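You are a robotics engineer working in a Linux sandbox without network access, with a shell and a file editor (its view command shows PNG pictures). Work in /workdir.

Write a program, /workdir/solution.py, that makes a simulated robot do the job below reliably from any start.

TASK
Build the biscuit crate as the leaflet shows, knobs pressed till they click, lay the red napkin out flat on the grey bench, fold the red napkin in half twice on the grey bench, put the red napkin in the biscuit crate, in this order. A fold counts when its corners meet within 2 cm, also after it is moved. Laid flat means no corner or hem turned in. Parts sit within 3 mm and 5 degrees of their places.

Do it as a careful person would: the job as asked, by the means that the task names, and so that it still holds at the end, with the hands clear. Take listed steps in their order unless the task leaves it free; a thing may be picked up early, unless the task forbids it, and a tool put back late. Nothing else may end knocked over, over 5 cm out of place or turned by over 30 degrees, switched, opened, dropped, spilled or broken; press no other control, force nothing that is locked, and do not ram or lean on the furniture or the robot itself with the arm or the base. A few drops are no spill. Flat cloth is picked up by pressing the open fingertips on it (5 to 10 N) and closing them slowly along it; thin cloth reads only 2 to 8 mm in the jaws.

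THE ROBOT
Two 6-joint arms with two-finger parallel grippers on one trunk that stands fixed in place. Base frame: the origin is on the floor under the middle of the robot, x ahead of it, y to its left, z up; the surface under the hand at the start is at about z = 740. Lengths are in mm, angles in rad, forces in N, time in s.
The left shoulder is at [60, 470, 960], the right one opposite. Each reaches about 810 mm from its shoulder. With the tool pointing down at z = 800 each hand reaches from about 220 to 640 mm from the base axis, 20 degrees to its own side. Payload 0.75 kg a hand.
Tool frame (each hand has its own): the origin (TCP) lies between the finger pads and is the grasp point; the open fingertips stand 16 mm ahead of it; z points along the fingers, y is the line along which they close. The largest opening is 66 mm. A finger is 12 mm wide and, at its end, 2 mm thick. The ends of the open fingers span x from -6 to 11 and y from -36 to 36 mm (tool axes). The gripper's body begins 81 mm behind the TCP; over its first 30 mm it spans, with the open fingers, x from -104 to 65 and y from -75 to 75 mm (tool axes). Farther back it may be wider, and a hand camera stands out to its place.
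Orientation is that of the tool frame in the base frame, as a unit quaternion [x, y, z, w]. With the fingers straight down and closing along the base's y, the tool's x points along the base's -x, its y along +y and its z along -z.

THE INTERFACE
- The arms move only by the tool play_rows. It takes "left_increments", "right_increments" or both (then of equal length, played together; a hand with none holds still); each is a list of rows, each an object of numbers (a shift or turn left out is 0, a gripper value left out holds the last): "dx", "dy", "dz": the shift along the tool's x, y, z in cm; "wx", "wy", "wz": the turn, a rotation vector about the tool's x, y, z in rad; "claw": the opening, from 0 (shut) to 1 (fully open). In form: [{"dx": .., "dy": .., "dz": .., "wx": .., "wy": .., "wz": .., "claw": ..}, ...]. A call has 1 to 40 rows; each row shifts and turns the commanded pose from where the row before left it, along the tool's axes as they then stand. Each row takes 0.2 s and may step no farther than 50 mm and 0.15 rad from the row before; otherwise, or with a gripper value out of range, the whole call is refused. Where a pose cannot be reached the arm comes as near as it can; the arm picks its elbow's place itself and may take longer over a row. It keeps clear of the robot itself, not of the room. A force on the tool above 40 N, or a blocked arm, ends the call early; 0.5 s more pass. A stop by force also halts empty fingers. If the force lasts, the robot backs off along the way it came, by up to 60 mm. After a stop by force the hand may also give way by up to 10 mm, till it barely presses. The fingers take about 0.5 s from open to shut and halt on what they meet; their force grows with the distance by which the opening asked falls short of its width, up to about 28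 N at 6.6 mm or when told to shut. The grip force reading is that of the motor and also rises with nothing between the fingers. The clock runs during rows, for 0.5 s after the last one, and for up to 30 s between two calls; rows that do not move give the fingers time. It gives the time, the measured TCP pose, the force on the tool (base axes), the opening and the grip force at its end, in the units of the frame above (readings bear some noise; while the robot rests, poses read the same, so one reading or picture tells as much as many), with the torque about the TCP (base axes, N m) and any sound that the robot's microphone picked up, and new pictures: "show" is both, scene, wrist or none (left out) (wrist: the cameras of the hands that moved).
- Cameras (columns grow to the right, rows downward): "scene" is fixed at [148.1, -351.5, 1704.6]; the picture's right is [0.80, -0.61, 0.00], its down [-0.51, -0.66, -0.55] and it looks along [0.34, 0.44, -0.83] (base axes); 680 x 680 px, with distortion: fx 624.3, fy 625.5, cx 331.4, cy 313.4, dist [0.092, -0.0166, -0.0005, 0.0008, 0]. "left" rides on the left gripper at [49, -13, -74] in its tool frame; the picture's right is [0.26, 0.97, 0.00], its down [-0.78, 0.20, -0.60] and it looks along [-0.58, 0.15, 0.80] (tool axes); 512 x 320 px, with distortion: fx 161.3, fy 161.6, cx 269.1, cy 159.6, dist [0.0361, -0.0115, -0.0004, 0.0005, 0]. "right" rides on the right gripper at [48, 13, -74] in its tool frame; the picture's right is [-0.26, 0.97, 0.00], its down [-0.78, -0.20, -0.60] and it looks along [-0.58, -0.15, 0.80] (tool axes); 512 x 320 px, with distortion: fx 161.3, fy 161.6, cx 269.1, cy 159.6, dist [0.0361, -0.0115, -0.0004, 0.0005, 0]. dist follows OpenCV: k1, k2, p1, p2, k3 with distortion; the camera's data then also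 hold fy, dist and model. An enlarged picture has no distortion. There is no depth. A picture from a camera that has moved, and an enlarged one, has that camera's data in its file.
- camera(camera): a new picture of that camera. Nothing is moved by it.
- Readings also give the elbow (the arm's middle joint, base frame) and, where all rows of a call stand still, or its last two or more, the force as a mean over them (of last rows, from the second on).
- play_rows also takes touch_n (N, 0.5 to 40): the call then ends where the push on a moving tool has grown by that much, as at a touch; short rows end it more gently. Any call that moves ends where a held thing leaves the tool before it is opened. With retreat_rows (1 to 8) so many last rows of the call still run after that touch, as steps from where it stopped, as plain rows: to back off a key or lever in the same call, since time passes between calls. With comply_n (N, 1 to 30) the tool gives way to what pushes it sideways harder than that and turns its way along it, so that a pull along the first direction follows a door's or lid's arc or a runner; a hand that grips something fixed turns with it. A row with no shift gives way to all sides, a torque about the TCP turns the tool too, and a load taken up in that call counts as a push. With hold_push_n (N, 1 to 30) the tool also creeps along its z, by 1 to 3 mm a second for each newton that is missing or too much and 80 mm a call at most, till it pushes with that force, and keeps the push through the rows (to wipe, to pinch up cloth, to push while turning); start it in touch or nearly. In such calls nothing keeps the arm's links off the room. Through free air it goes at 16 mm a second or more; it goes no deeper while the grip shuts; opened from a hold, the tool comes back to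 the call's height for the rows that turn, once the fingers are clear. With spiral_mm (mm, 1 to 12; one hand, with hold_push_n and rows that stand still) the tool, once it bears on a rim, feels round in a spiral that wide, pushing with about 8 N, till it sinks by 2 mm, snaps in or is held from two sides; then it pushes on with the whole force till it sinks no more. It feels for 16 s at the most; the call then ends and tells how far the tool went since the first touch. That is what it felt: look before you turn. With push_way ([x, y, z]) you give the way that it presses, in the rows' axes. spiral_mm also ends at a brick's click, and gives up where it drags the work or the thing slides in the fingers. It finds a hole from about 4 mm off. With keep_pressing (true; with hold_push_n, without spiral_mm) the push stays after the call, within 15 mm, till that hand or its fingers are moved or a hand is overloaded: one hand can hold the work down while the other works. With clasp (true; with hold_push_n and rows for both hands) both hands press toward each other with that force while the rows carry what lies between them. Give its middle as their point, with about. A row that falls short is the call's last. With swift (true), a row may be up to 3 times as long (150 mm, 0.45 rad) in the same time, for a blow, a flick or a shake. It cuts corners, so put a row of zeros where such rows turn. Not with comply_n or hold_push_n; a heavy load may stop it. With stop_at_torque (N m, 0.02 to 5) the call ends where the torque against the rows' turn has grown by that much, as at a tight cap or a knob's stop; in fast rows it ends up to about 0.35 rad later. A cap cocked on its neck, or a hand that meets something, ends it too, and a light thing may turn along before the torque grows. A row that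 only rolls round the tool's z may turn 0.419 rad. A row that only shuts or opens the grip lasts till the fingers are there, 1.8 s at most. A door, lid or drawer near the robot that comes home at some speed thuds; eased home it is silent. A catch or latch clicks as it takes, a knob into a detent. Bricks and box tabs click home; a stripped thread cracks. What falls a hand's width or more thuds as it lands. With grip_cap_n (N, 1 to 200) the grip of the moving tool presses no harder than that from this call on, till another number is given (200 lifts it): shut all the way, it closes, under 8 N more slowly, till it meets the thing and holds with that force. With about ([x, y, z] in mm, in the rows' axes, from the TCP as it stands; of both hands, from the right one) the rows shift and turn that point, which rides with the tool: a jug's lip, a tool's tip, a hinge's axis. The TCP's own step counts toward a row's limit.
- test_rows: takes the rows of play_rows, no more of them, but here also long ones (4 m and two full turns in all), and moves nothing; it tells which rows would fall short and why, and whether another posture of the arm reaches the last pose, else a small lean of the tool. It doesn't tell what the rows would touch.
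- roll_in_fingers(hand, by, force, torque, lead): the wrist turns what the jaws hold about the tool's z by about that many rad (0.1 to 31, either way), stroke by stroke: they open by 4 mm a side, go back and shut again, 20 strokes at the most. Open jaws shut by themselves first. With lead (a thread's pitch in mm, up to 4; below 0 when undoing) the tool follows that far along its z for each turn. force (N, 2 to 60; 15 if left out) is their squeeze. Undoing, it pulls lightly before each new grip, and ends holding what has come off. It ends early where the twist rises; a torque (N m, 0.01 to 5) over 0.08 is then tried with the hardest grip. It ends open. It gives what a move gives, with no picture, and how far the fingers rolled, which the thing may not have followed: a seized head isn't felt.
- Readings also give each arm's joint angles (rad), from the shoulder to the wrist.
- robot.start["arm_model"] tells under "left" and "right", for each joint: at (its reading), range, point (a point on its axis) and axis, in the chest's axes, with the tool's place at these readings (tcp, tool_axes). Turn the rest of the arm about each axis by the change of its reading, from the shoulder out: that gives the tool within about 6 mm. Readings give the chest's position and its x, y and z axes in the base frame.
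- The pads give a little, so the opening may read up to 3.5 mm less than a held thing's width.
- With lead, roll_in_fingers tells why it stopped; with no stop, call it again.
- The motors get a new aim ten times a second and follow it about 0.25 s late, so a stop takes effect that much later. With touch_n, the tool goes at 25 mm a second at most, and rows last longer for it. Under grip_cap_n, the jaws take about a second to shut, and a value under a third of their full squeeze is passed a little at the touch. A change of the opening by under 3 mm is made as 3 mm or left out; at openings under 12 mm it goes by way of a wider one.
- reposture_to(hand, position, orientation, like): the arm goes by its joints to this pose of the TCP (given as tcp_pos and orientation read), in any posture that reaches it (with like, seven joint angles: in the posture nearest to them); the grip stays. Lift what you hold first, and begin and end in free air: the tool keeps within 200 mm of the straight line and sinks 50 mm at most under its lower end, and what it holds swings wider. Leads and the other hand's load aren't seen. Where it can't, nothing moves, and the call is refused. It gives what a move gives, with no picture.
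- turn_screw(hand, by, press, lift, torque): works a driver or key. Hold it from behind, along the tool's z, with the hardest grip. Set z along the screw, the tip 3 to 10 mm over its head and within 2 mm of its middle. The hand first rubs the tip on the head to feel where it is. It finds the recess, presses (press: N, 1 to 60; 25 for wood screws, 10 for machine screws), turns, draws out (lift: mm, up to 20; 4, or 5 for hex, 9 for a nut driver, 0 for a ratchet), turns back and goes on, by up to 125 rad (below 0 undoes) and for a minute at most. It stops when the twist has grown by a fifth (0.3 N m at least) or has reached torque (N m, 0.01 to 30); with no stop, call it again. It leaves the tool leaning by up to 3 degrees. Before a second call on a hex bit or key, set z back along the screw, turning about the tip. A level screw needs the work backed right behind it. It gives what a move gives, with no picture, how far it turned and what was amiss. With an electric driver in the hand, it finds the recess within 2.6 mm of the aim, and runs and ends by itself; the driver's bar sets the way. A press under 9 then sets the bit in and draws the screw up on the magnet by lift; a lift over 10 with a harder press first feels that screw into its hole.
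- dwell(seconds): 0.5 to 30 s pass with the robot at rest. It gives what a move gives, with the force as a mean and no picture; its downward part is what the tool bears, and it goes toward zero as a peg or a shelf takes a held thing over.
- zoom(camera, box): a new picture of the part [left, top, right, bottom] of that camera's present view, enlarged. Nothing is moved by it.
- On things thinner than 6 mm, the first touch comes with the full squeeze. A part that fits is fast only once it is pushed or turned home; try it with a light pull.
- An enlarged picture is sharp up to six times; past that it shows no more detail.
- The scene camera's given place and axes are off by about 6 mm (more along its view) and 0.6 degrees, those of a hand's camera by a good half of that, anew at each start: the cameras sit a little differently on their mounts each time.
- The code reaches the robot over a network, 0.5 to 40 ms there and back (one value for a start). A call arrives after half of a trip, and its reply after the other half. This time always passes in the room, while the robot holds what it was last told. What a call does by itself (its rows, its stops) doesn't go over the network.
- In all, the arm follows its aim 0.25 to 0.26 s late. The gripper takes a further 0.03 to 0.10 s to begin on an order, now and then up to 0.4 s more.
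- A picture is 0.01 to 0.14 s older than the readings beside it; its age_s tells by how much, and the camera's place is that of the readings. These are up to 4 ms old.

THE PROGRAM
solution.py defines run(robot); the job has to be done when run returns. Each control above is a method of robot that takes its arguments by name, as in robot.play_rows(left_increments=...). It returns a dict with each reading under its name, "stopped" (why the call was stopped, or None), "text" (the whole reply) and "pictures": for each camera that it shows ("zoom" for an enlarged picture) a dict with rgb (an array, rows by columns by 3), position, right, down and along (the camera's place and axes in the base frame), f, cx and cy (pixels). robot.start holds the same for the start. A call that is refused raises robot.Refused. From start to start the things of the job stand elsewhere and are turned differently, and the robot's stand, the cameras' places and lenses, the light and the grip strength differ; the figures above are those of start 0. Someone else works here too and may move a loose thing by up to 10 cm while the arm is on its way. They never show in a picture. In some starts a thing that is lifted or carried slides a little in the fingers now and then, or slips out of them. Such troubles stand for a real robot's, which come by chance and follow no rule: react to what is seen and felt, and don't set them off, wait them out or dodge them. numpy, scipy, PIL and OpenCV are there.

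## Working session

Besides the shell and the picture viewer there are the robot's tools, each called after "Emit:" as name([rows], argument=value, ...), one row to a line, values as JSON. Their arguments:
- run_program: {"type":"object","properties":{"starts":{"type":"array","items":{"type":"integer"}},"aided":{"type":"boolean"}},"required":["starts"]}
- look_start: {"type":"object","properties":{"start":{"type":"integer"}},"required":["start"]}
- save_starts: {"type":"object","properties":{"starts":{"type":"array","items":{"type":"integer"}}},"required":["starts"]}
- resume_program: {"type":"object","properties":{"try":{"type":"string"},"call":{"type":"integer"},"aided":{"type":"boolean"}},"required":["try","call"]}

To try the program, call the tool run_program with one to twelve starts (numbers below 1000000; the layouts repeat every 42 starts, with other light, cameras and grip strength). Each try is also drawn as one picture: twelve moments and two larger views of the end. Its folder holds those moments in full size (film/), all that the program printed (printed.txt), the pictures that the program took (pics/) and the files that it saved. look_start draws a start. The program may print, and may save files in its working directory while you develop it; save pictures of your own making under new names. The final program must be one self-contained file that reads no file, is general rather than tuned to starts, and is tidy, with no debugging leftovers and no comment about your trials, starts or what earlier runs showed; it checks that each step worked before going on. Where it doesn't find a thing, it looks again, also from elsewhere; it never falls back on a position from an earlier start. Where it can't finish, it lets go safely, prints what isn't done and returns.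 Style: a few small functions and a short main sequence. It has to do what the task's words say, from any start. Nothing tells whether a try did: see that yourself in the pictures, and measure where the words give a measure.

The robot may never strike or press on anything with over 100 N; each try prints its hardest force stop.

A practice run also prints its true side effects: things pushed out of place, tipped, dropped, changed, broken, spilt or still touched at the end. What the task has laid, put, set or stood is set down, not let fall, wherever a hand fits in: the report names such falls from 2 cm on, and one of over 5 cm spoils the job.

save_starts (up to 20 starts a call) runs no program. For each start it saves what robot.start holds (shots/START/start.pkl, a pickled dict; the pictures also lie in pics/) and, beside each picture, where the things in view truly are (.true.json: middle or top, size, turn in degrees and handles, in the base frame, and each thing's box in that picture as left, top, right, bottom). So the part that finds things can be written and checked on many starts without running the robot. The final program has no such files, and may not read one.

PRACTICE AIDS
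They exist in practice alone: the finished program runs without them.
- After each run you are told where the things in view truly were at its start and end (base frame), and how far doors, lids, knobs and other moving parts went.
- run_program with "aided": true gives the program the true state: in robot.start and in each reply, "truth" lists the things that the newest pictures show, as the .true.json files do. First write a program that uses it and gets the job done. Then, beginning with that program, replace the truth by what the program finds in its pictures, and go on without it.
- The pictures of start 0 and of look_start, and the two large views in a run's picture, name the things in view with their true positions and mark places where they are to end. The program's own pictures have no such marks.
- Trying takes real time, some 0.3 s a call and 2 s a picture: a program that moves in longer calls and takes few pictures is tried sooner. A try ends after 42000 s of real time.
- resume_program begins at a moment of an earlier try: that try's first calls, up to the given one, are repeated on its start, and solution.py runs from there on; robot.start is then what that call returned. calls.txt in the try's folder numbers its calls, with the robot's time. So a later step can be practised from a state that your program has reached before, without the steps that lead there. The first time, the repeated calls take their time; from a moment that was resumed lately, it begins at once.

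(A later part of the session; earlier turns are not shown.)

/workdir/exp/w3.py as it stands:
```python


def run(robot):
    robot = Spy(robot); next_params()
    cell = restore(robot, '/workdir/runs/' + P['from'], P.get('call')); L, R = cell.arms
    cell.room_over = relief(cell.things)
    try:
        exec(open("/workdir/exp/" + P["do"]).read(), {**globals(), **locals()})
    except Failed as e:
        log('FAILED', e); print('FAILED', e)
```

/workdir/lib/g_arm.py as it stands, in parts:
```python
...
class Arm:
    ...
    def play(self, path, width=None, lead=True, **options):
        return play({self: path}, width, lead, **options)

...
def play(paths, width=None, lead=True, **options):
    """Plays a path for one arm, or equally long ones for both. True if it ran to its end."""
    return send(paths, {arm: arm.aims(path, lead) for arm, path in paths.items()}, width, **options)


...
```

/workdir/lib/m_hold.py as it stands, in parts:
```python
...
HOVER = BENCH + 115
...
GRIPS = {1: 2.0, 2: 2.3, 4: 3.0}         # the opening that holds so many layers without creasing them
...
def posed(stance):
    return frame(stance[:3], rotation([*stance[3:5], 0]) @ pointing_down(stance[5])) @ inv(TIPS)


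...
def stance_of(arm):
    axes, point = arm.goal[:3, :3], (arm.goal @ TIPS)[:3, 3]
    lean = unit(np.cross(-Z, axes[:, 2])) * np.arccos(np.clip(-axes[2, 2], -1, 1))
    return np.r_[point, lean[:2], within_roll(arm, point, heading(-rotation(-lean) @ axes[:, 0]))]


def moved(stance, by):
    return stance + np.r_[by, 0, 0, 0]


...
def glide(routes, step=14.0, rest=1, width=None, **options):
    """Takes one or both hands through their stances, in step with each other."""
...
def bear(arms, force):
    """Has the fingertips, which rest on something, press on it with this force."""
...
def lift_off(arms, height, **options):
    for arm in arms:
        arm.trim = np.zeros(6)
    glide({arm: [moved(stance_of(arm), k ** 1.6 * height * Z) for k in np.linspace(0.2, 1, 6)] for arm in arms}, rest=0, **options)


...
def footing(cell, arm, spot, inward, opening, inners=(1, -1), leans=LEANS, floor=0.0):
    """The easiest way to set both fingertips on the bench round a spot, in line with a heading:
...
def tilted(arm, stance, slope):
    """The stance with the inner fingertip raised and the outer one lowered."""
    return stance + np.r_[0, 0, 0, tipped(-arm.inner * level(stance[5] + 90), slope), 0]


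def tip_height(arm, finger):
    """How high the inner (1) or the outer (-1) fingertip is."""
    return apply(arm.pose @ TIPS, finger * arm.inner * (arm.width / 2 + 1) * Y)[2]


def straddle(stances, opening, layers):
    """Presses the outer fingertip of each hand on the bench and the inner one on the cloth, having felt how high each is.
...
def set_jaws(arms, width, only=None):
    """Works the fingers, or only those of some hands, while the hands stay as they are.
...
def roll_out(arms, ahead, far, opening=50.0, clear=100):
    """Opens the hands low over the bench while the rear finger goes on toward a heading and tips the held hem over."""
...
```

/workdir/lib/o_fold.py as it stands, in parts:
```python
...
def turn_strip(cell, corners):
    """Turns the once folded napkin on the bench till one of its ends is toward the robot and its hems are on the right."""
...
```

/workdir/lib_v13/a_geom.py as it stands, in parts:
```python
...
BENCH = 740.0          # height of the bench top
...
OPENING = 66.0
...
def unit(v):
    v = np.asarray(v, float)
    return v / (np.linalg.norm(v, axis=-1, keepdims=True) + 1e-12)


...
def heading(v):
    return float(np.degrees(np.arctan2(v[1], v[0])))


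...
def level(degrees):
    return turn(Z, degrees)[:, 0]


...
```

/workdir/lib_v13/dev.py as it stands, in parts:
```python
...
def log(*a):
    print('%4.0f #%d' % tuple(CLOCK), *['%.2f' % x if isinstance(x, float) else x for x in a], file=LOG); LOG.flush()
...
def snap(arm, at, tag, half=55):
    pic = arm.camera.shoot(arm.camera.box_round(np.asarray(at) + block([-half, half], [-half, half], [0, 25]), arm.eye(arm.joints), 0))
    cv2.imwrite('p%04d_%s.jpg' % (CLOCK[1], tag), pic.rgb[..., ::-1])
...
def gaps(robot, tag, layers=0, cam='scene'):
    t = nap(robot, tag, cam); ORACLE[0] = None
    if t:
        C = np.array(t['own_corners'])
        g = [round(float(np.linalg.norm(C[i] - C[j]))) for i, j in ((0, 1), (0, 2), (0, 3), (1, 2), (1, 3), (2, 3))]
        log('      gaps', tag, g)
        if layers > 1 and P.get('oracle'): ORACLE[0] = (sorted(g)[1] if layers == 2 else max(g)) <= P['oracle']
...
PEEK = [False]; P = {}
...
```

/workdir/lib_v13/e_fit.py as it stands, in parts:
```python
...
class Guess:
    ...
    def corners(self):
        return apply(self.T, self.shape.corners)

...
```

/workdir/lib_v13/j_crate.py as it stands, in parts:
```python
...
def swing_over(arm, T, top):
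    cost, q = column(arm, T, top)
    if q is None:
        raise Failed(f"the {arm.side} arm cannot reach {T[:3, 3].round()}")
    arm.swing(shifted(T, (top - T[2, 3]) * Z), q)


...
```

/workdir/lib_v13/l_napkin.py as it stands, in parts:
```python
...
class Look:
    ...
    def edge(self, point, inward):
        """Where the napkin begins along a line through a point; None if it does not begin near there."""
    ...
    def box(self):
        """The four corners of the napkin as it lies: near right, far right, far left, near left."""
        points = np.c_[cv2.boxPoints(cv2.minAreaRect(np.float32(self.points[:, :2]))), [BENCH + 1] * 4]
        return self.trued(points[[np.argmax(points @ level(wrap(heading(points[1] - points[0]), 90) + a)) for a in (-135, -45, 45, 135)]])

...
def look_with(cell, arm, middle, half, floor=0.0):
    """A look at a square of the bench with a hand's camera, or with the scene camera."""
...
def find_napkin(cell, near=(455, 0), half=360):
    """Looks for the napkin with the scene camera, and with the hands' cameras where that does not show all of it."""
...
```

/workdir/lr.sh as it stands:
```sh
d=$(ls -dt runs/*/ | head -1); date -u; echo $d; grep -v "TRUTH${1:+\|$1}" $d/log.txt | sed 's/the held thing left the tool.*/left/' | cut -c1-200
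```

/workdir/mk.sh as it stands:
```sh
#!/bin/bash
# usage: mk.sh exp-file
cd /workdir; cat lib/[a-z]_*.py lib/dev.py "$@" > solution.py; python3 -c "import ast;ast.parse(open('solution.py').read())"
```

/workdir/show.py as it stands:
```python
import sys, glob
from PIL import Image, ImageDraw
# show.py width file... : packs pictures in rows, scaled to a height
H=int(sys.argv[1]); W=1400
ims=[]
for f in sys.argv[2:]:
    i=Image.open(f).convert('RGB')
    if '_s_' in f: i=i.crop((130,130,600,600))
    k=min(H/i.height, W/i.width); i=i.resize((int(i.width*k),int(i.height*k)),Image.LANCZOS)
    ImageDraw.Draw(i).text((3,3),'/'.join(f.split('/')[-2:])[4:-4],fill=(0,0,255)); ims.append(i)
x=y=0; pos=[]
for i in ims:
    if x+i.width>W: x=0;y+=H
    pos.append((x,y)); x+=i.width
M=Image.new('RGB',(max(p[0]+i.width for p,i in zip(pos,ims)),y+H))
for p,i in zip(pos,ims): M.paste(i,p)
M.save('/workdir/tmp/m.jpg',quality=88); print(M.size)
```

View /workdir/tmp/m.jpg

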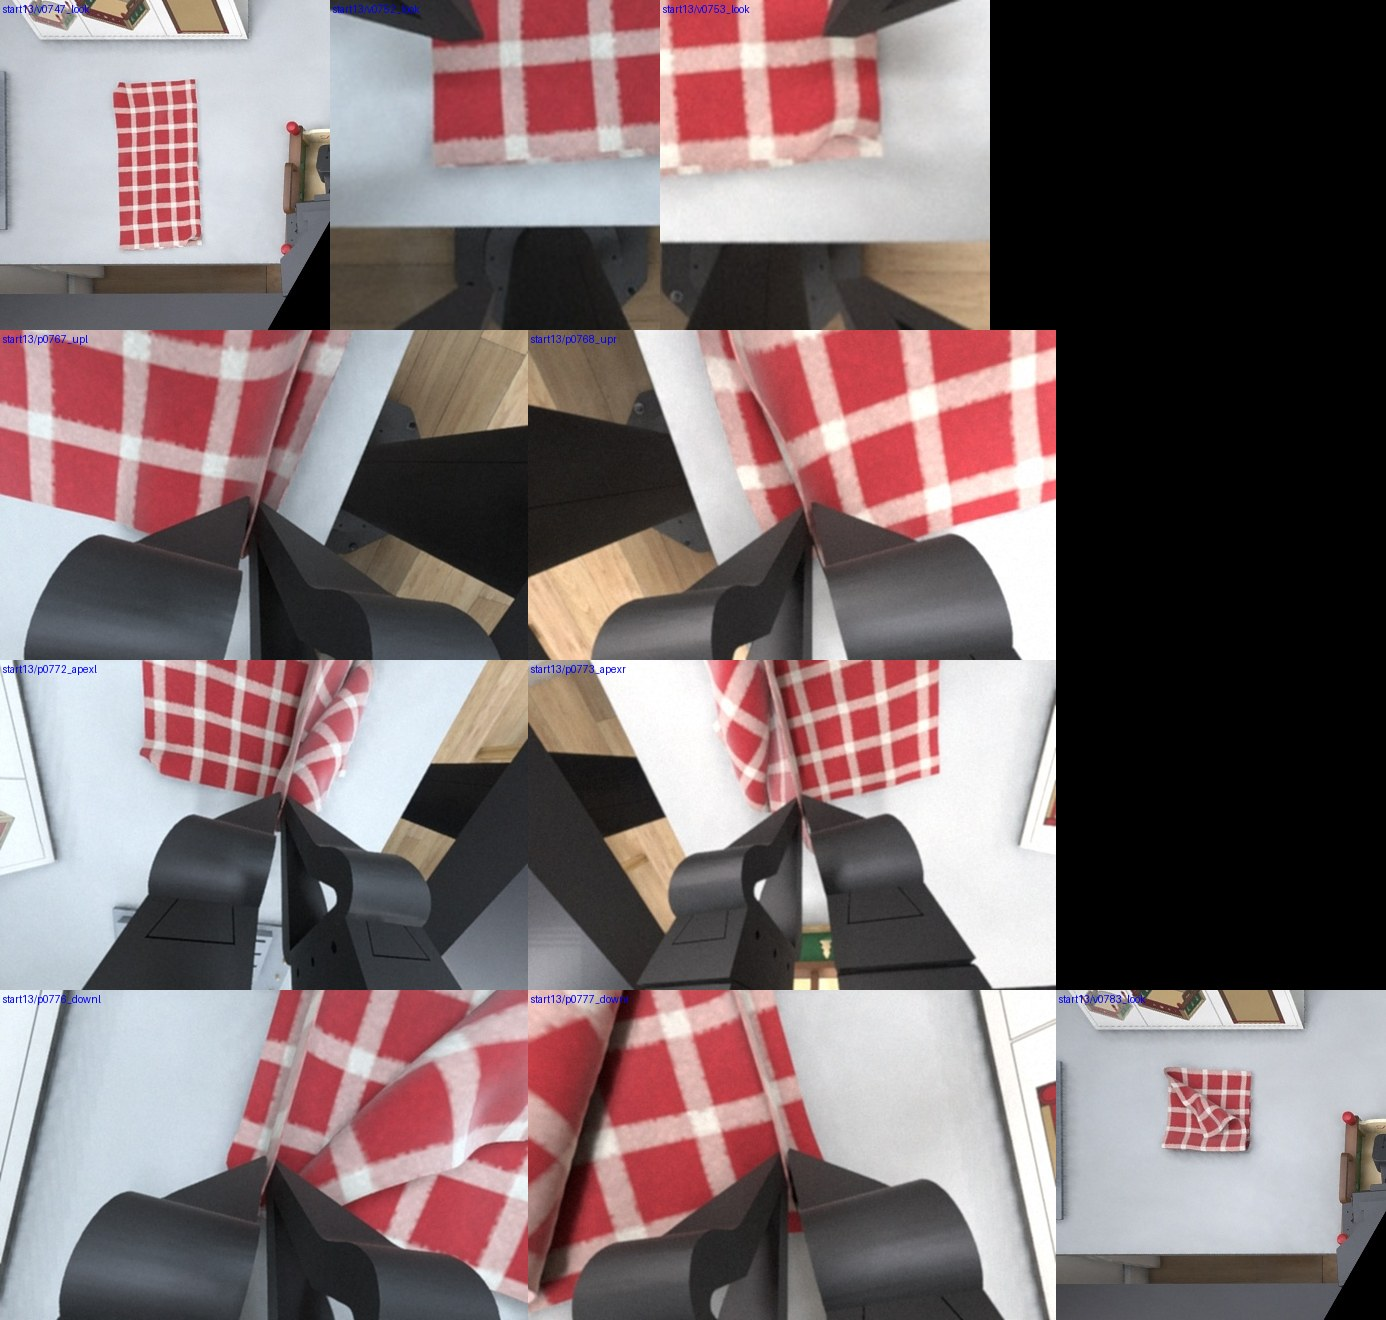

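```bash
cd /workdir && cat > exp/d_sc.py <<'EOF'
PEEK[0] = False
def attempt(tag, depth=30, press=6, drift=0.25, keep=0.55, lean=0.3, side=26, extra=0.0, both=False, pics=(34, 26, 18, 10), last=14, cell=cell, L=L, R=R):
    look = find_napkin(cell, (450, 0), 290); corners = look.box(); gaps(cell.robot, 'before ' + tag)
    if corners[0, 0] < 272:
        turn_strip(cell, corners); look = find_napkin(cell, (450, 0), 290); corners = look.box(); gaps(cell.robot, 'slid')
    inward = heading(corners[1:3].mean(0) - corners.mean(0)); arm = R
    point = corners[0] + side * unit(corners[3] - corners[0]); opening = min(depth + 16, OPENING)
    plan = lambda p: footing(cell, arm, p + (depth + 1 - opening / 2) * level(inward), inward, opening, [1], [lean])[1]
    arm.inner = 1; st = plan(point)
    swing_over(arm, posed(st), HOVER); glide({arm: [moved(st, 55 * Z)]}, 20, 2, OPENING)
    st = plan(look_with(cell, arm, point, 60).edge(point, inward))
    rise = straddle({arm: st}, opening, 2)[arm] + extra
    if press != 6: bear([arm], press)
    start, trim = tilted(arm, stance_of(arm), -(rise - extra) / opening), arm.trim
    pose = lambda w: posed(moved(tilted(arm, start, rise / max(w + 2, keep * opening)), (opening - w) * drift * arm.inner * level(start[5] + 90)))
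    shot = lambda name: (snap(arm, stance_of(arm)[:3] + 2 * Z, tag + name, 22), log('    ', tag, name, arm.width, arm.squeeze, 'tips', tip_height(arm, -1) - BENCH, tip_height(arm, 1) - BENCH, arm.force))
    shot('open'); w = opening
    for stop in pics:
        widths = np.linspace(w, stop, max(int((w - stop) / 4), 1) + 1)[1:]; w = stop
        for _ in range(2):
            arm.trim = trim
            if play({arm: [pose(v) for v in widths]}, widths, False, grip_cap_n=200): break
            widths = widths[-1:]
        shot('w%d' % stop)
    set_jaws([arm], GRIPS[2]); shot('shut')
    lift_off([arm], 24, grip_cap_n=8); shot('up'); gaps(cell.robot, 'UP ' + tag)
    glide({arm: [moved(stance_of(arm), [-8, 0, -10])]}, 6); roll_out([arm], inward + 180, 20, 40)
attempt('a')
attempt('b', drift=0.5, keep=0.2, press=12)
attempt('c', drift=0.5, keep=0.2, press=12, depth=44, pics=(48, 36, 24, 10))
find_napkin(cell, (450, 0), 290); gaps(cell.robot, 'end')
EOF
echo '[{"from":"101_start13/once725.pkl","call":743,"do":"d_sc.py"}]' > tmp/params.json; ./mk.sh exp/w3.py
```

```text
(no output)
```

Emit:
resume_program(try="101_start13", call=743, aided=true)

```text
start 13: the program ran to its end; ended at 1051 s after 66 calls; force stops 4, the hardest at 64 N; side effects: napkin is still touched; picture: runs/112_start13/film.png
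truly, at the start (base frame, mm): crate base middle [464.0, 87.0, 779.0], turned -101.0 degrees; green fir side middle [499.0, 437.0, 773.0], turned 0.0 degrees; red star side middle [499.0, 402.0, 773.0], turned 0.0 degrees; cream arched side middle [499.0, 367.0, 784.0], turned 0.0 degrees; green fir side middle [500.0, 332.0, 773.0], turned 0.0 degrees; handle rail middle [499.0, 518.0, 781.0], turned 0.0 degrees; handle rail middle [499.0, 475.0, 781.0], turned 0.0 degrees; red corner knob middle [296.0, 506.0, 751.0], turned -63.0 degrees; red corner knob middle [282.0, 429.0, 751.0], turned -5.0 degrees; red corner knob middle [377.0, 285.0, 751.0], turned -68.0 degrees; red corner knob middle [286.0, 331.0, 751.0], turned 159.0 degrees; red napkin middle [483.0, -229.0, 757.0], its own corners [[441.0, -255.0, 740.0], [388.0, -229.0, 757.0], [434.0, -199.0, 771.0], [572.0, -304.0, 741.0]], 25% lying open; grey bench top [645.0, 30.0, 740.0], turned 90.0 degrees; biscuit crate top [464.0, 87.0, 749.0], turned -101.0 degrees; crate parts board middle [474.0, 422.0, 750.0], turned -90.0 degrees
truly, at the end (base frame, mm): crate base middle [370.0, -406.0, 779.0], turned -93.0 degrees; red star side middle [255.0, -401.0, 775.0], turned -93.0 degrees; cream arched side middle [485.0, -410.0, 786.0], turned 87.0 degrees; green fir side middle [375.0, -291.0, 775.0], turned -3.0 degrees; handle rail middle [375.0, -291.0, 822.0], turned -3.0 degrees; red corner knob middle [490.0, -296.0, 823.0], turned 63.0 degrees; red corner knob middle [260.0, -286.0, 823.0], turned 121.0 degrees; red napkin middle [420.0, -11.0, 742.0], its own corners [[579.0, -100.0, 741.0], [271.0, -76.0, 776.0], [264.0, -91.0, 741.0], [594.0, -81.0, 741.0]], 51% lying open; grey bench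 top [645.0, 30.0, 740.0], turned 90.0 degrees; crate parts board middle [474.0, 422.0, 750.0], turned -90.0 degrees
FAILED the right arm cannot reach [237. -58. 778.]
```

```bash
cd /workdir && ./lr.sh
```

```text
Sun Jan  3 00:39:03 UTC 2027
runs/112_start13/
   0 #0 PARAMS {'from': '101_start13/once725.pkl', 'call': 743, 'do': 'd_sc.py'}
 980 #748    NAP before a [[619, -71, 742], [290, -78, 754], [283, -84, 741], [617, -69, 741]] 0.50 757.00
 980 #748       gaps before a [329, 336, 3, 16, 327, 334]
 997 #757   straddle [1.7 2.2 0.2 3.2]
 997 #758      a open 45.90 0.10 tips 1.92 4.93 [ 3.4  1.5 15.5]
 998 #760      a w34 35.00 3.60 tips 1.91 4.11 [-5.1 -2.6 22.1]
1000 #762      a w26 27.70 6.60 tips 1.76 4.05 [-9.4 -5.5 24.9]
1001 #763    STOP play_rows stopped in row 2 (right hand): left
1002 #765      a w18 19.10 3.20 tips 1.93 3.98 [-6.   0.6 19.1]
1003 #766    STOP play_rows stopped in row 2 (right hand): left
1005 #768      a w10 10.20 0.10 tips 2.06 3.35 [-6.1 -5.4 14.3]
1006 #769    STOP play_rows stopped in row 1 (right hand): left
1006 #769    jaws stopped 2.30 [2.6]
1007 #771      a shut 2.60 0.10 tips 2.87 3.38 [-4.5 -4.2 17.8]
1009 #773      a up 2.30 0.10 tips 23.75 24.22 [ 0.8  1.3 -6.6]
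1009 #774    NAP UP a [[601, -81, 742], [299, -81, 780], [282, -85, 741], [601, -78, 741]] 0.50 780.00
1009 #774       gaps UP a [304, 319, 3, 43, 305, 319]
1016 #780    NAP before b [[601, -81, 742], [279, -83, 757], [278, -85, 741], [601, -78, 741]] 0.50 757.00
1016 #780       gaps before b [322, 323, 3, 16, 322, 323]
1033 #789   straddle [1.8 2.  0.1 2.7]
1035 #791      b open 45.20 0.10 tips 1.93 4.41 [ 2.1  0.3 17.9]
1036 #793      b w34 36.00 5.40 tips 1.71 3.65 [-6.3 -4.  31.1]
1037 #794    STOP play_rows stopped in row 2 (right hand): the force on the tool passed its limit at 48 N (the readings are from after the stop); the commanded pose is now the me
1039 #796      b w26 25.40 4.70 tips 1.65 3.63 [-8.5 -4.6 31. ]
1040 #797    STOP play_rows stopped in row 2 (right hand): the force on the tool passed its limit at 57 N (the readings are from after the stop); the commanded pose is now the me
1041 #799      b w18 17.20 3.60 tips 1.72 3.68 [-9.8 -3.  26.3]
1042 #800    STOP play_rows stopped in row 2 (right hand): the force on the tool passed its limit at 52 N (the readings are from after the stop); the commanded pose is now the me
1043 #801    STOP play_rows stopped in row 1 (right hand): the force on the tool passed its limit at 64 N (the readings are from after the stop); the commanded pose is now the me
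1043 #802      b w10 6.30 7.40 tips 2.79 4.36 [-4.4 -4.1  1.5]
1046 #804      b shut 4.30 14.90 tips 3.56 4.71 [-2.2 -1.5  1.9]
1048 #805    STOP play_rows stopped in row 6 (right hand): left
1049 #807      b up 1.70 29.90 tips 22.60 23.28 [ 3.3  7.1 -6.7]
1049 #808    NAP UP b [[584, -94, 741], [277, -78, 784], [266, -91, 741], [594, -81, 741]] 0.51 784.00
1049 #808       gaps UP b [310, 318, 16, 46, 320, 328]
1051 #809 FAILED the right arm cannot reach [237. -58. 778.]
```

```bash
cd /workdir && python3 show.py 340 runs/112_start13/p0*.jpg
```

```text
(1088, 2380)
```

View /workdir/tmp/m.jpg

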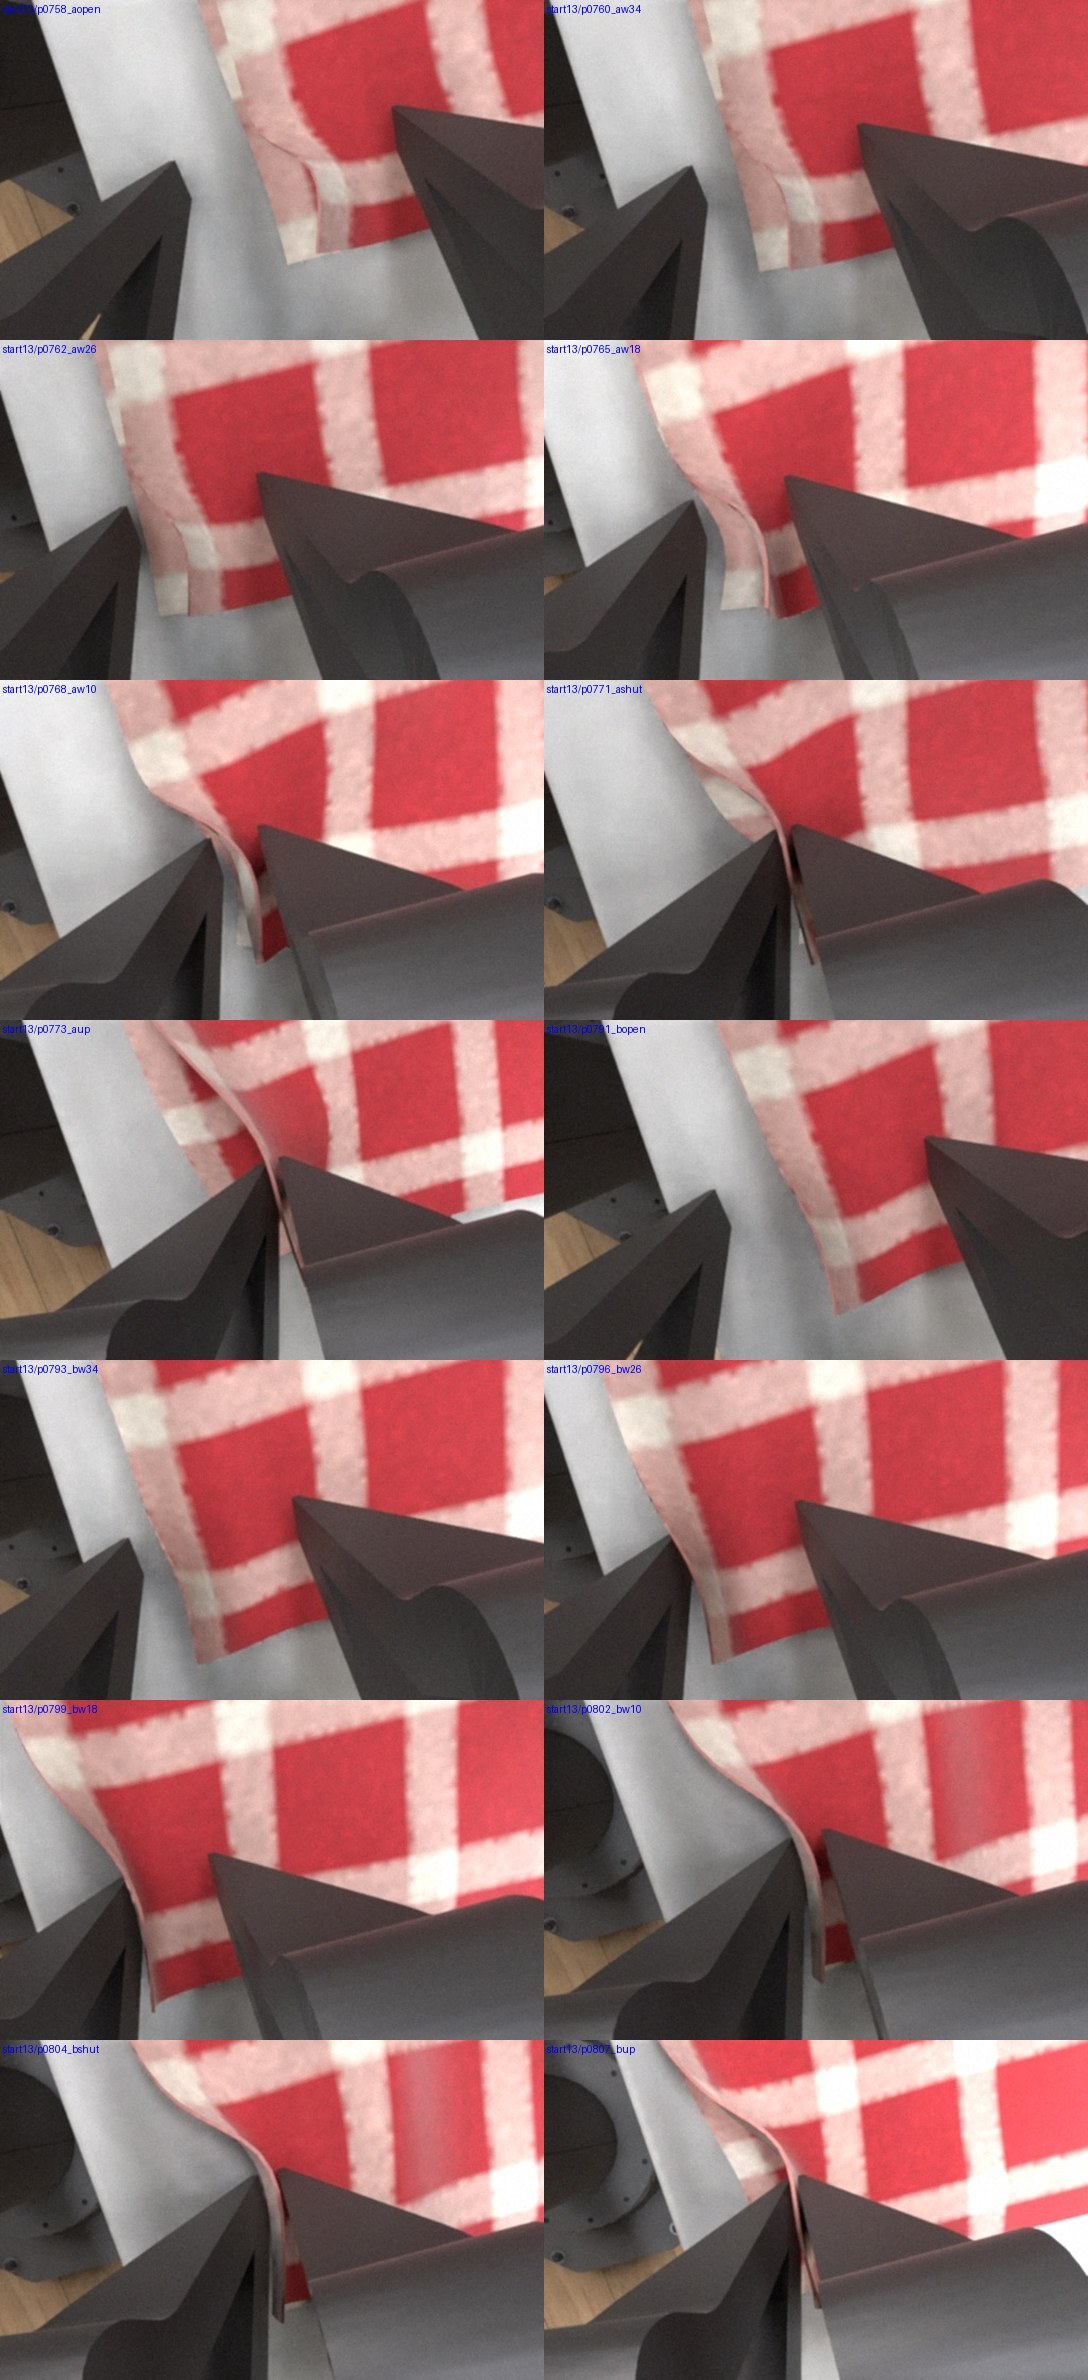

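```bash
cd /workdir && cat > exp/d_sc.py <<'EOF'
PEEK[0] = False
def attempt(tag, depth=30, press=6, drift=0.5, keep=0.4, lean=0.3, side=26, diag=0, extra=0.0, pics=(30, 14), spare=14, cell=cell, L=L, R=R):
    look = find_napkin(cell, (450, 0), 290); corners = look.box(); gaps(cell.robot, 'before ' + tag)
    if corners[0, 0] < 274:
        turn_strip(cell, corners); look = find_napkin(cell, (450, 0), 290); corners = look.box(); gaps(cell.robot, 'slid')
    inward = heading(corners[1:3].mean(0) - corners.mean(0)) + diag; arm = R
    point = corners[0] + side * unit(corners[3] - corners[0]); opening = min(depth + spare, OPENING)
    plan = lambda p: footing(cell, arm, p + (depth + 1 - opening / 2) * level(inward), inward, opening, [1], [lean])[1]
    arm.inner = 1; st = plan(point)
    swing_over(arm, posed(st), HOVER); glide({arm: [moved(st, 55 * Z)]}, 20, 2, OPENING)
    st = plan(look_with(cell, arm, point, 60).edge(point, inward))
    rise = straddle({arm: st}, opening, 2)[arm] + extra
    if press != 6: bear([arm], press)
    start, trim = tilted(arm, stance_of(arm), -(rise - extra) / opening), arm.trim
    pose = lambda w: posed(moved(tilted(arm, start, rise / max(w, keep * opening)), (opening - w) * drift * arm.inner * level(start[5] + 90)))
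    shot = lambda name: (snap(arm, stance_of(arm)[:3] + 2 * Z, tag + name, 28), log('    ', tag, name, arm.width, arm.squeeze, 'tips', tip_height(arm, -1) - BENCH, tip_height(arm, 1) - BENCH, arm.force))
    w = opening
    for stop in pics:
        widths = np.linspace(w, stop, max(int((w - stop) / 4), 1) + 1)[1:]; w = stop
        for _ in range(3):
            arm.trim = trim
            if play({arm: [pose(v) for v in widths]}, widths, False, grip_cap_n=200): break
            widths = np.r_[widths[widths < arm.width - 2][:-1], stop]
        shot('w%d' % stop)
    set_jaws([arm], GRIPS[2]); shot('shut')
    arm.trim = np.zeros(6); glide({arm: [moved(stance_of(arm), 8 * Z), moved(stance_of(arm), 14 * level(inward) + 28 * Z)]}, 5, grip_cap_n=8); shot('up'); gaps(cell.robot, 'UP ' + tag)
    glide({arm: [moved(stance_of(arm), -16 * level(inward) - 14 * Z)]}, 6); roll_out([arm], inward + 180, 10, 36)
attempt('d', depth=44, side=0, diag=45, pics=(34, 24, 12))
attempt('e', depth=32, side=0, diag=45, pics=(26, 18, 10))
attempt('c', depth=50, pics=(38, 26, 12))
attempt('f', depth=52, side=0, diag=45, extra=-0.6, pics=(38, 26, 12))
find_napkin(cell, (450, 0), 290); gaps(cell.robot, 'end')
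EOF
echo '[{"from":"101_start13/once725.pkl","call":743,"do":"d_sc.py"}]' > tmp/params.json; ./mk.sh exp/w3.py
```

```text
(no output)
```

Emit:
resume_program(try="101_start13", call=743, aided=true)

```text
start 13: the program ran to its end; ended at 1118 s after 117 calls; force stops 1, the hardest at 54 N; side effects: none; picture: runs/113_start13/film.png
truly, at the start (base frame, mm): crate base middle [464.0, 87.0, 779.0], turned -101.0 degrees; green fir side middle [499.0, 437.0, 773.0], turned 0.0 degrees; red star side middle [499.0, 402.0, 773.0], turned 0.0 degrees; cream arched side middle [499.0, 367.0, 784.0], turned 0.0 degrees; green fir side middle [500.0, 332.0, 773.0], turned 0.0 degrees; handle rail middle [499.0, 518.0, 781.0], turned 0.0 degrees; handle rail middle [499.0, 475.0, 781.0], turned 0.0 degrees; red corner knob middle [296.0, 506.0, 751.0], turned -63.0 degrees; red corner knob middle [282.0, 429.0, 751.0], turned -5.0 degrees; red corner knob middle [377.0, 285.0, 751.0], turned -68.0 degrees; red corner knob middle [286.0, 331.0, 751.0], turned 159.0 degrees; red napkin middle [483.0, -229.0, 757.0], its own corners [[441.0, -255.0, 740.0], [388.0, -229.0, 757.0], [434.0, -199.0, 771.0], [572.0, -304.0, 741.0]], 25% lying open; grey bench top [645.0, 30.0, 740.0], turned 90.0 degrees; biscuit crate top [464.0, 87.0, 749.0], turned -101.0 degrees; crate parts board middle [474.0, 422.0, 750.0], turned -90.0 degrees
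truly, at the end (base frame, mm): crate base middle [370.0, -406.0, 779.0], turned -93.0 degrees; green fir side middle [364.0, -521.0, 775.0], turned 177.0 degrees; red star side middle [255.0, -401.0, 775.0], turned -93.0 degrees; cream arched side middle [485.0, -410.0, 786.0], turned 87.0 degrees; green fir side middle [375.0, -291.0, 775.0], turned -3.0 degrees; handle rail middle [364.0, -521.0, 821.0], turned 177.0 degrees; handle rail middle [375.0, -291.0, 822.0], turned -3.0 degrees; red corner knob middle [249.0, -515.0, 823.0], turned 47.0 degrees; red corner knob middle [490.0, -296.0, 823.0], turned 63.0 degrees; red corner knob middle [479.0, -526.0, 823.0], turned -50.0 degrees; red corner knob middle [260.0, -286.0, 823.0], turned 121.0 degrees; red napkin middle [417.0, -13.0, 742.0], its own corners [[588.0, -85.0, 742.0], [279.0, -90.0, 745.0], [289.0, -83.0, 742.0], [587.0, -83.0, 741.0]], 50% lying open; grey bench top [645.0, 30.0, 740.0], turned 90.0 degrees; crate parts board middle [474.0, 422.0, 750.0], turned -90.0 degrees
```

```bash
cd /workdir && ./lr.sh; d=$(ls -dt runs/*/ | head -1); python3 show.py 175 $d/p0*.jpg
```

```text
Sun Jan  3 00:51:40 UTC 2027
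runs/113_start13/
   0 #0 PARAMS {'from': '101_start13/once725.pkl', 'call': 743, 'do': 'd_sc.py'}
 980 #748    NAP before d [[619, -71, 742], [290, -78, 754], [283, -84, 741], [617, -69, 741]] 0.50 757.00
 980 #748       gaps before d [329, 336, 3, 16, 327, 334]
 997 #757   straddle [1.7 1.6 0.1 2.3]
 999 #758    STOP play_rows stopped in row 6 (right hand): left
1001 #760      d w34 33.70 0.00 tips 1.87 3.98 [-4.7 -7.1 16.2]
1002 #761    STOP play_rows stopped in row 2 (right hand): left
1004 #763      d w24 23.40 5.20 tips 1.69 3.66 [ -4.5 -10.2  26. ]
1005 #764    STOP play_rows stopped in row 3 (right hand): left
1006 #766      d w12 12.20 4.60 tips 1.83 3.04 [ -9.2 -11.3  17.2]
1007 #768      d shut 9.20 21.10 tips 2.11 3.08 [-6.1 -7.7 16.9]
1009 #770      d up 9.60 6.40 tips 26.79 27.75 [-1.5 -1.3 -6.2]
1009 #771    NAP UP d [[612, -73, 742], [333, -47, 799], [284, -67, 743], [610, -71, 741]] 0.49 799.00
1009 #771       gaps UP d [286, 328, 3, 77, 284, 326]
1016 #777    NAP before e [[612, -73, 742], [294, -83, 770], [281, -70, 742], [610, -71, 741]] 0.49 770.00
1016 #777       gaps before e [319, 331, 3, 33, 318, 329]
1033 #786   straddle [ 2.   1.6 -0.1  2.1]
1035 #787    STOP play_rows stopped in row 5 (right hand): left
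1036 #789      e w26 24.80 3.40 tips 1.61 3.59 [-0.8 -2.9 20.6]
1037 #790    STOP play_rows stopped in row 2 (right hand): left
1038 #792      e w18 18.20 0.00 tips 1.99 4.34 [ 0.4 -0.6 15.7]
1040 #794      e w10 9.60 0.00 tips 1.95 3.23 [-7.3 -9.5 17.6]
1041 #796      e shut 3.00 11.70 tips 2.70 3.26 [-4.4 -6.1 15.9]
1043 #798      e up 2.60 10.80 tips 28.36 28.84 [-0.8 -1.1 -7. ]
1043 #799    NAP UP e [[607, -75, 742], [324, -63, 784], [310, -47, 759], [606, -73, 741]] 0.48 787.00
1043 #799       gaps UP e [286, 299, 2, 33, 285, 298]
1050 #805    NAP before c [[607, -75, 742], [291, -89, 765], [292, -61, 741], [606, -73, 741]] 0.50 765.00
1050 #805       gaps before c [317, 315, 2, 37, 316, 314]
1067 #814   straddle [ 2.   1.5 -0.1  2.1]
1069 #816      c w38 38.00 3.10 tips 1.68 3.44 [-14.  -13.4  21. ]
1070 #817    STOP play_rows stopped in row 2 (right hand): left
1071 #819      c w26 24.80 8.90 tips 1.59 3.27 [-15.  -14.1  29. ]
1072 #820    STOP play_rows stopped in row 2 (right hand): the force on the tool passed its limit at 54 N (the readings are from after the stop); the commanded pose is now the me
1073 #822      c w12 11.60 0.00 tips 2.25 3.26 [-8.3 -4.9 19. ]
1074 #824      c shut 2.30 29.70 tips 2.92 3.25 [-7.7 -7.1 18.8]
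1076 #825    STOP play_rows stopped in row 4 (right hand): left
1078 #827      c up 2.60 2.30 tips 27.48 27.84 [-0.5  1.  -6.6]
1078 #828    NAP UP c [[587, -86, 742], [328, -76, 790], [326, -83, 779], [586, -83, 741]] 0.45 806.00
1078 #828       gaps UP c [264, 264, 3, 13, 263, 263]
1085 #834    NAP before f [[587, -86, 742], [286, -85, 759], [280, -88, 741], [586, -83, 741]] 0.49 772.00
1085 #834       gaps before f [301, 307, 3, 19, 301, 306]
1102 #843   straddle [ 2.   1.2 -0.1  1.8]
1104 #845      f w38 38.00 0.00 tips 1.95 3.08 [-7.2 -7.9 14.1]
1106 #847      f w26 25.70 0.00 tips 1.92 3.00 [-7.  -9.1 14.4]
1108 #849      f w12 10.20 13.30 tips 2.46 3.05 [-5.9 -8.5 14.7]
1109 #851      f shut 8.90 25.50 tips 2.51 3.03 [-6.3 -7.9 14.2]
1111 #853      f up 10.90 9.70 tips 30.73 31.35 [-1.7  0.4 -6.1]
1111 #854    NAP UP f [[588, -85, 742], [321, -52, 787], [323, -44, 774], [587, -83, 741]] 0.46 799.00
1111 #854       gaps UP f [273, 270, 2, 15, 272, 269]
1118 #860    NAP end [[588, -85, 742], [279, -90, 745], [289, -83, 742], [587, -83, 741]] 0.50 760.00
1118 #860       gaps end [309, 299, 2, 13, 308, 298]
(1400, 700)
```

View /workdir/tmp/m.jpg

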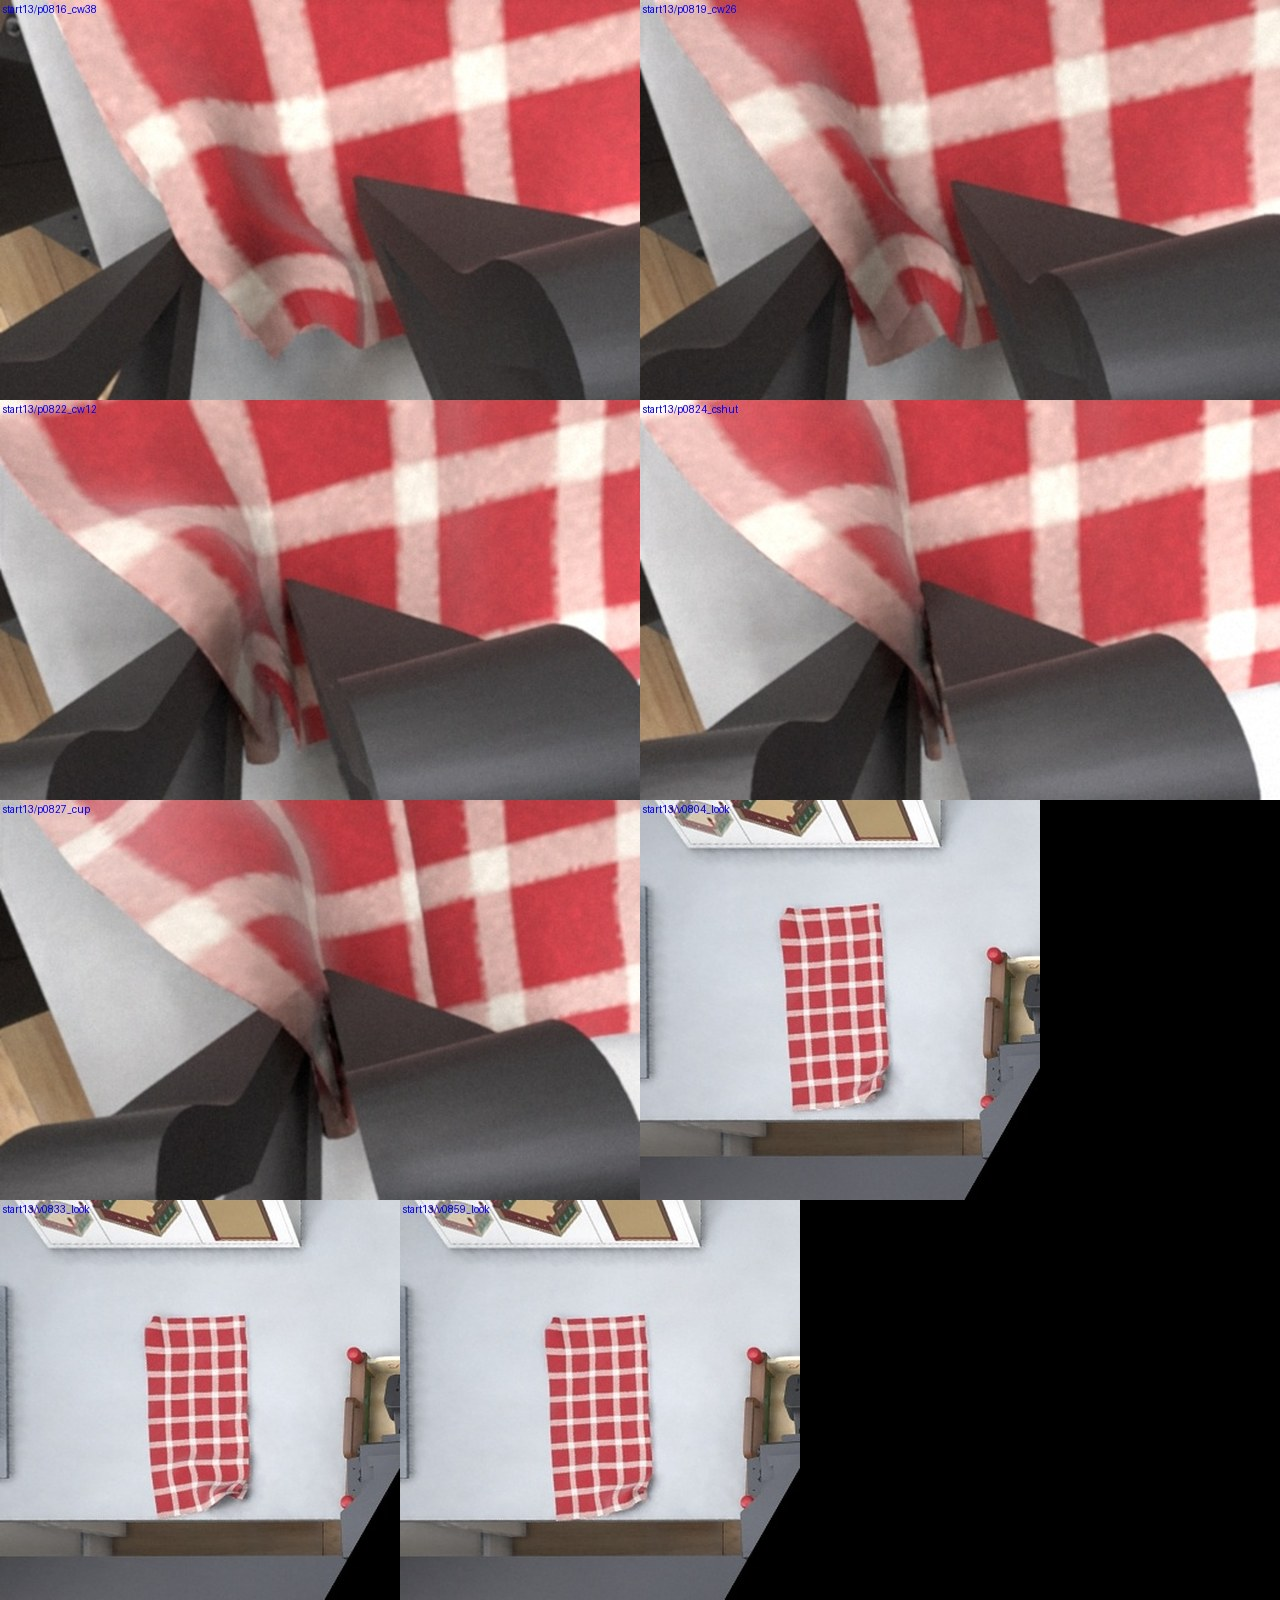

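```bash
cd /workdir; python3 show.py 400 runs/113_start13/p08{16,19,22,24,27}*.jpg runs/113_start13/v08{04,33,59}_look.jpg
```

```text
(1280, 1600)
```

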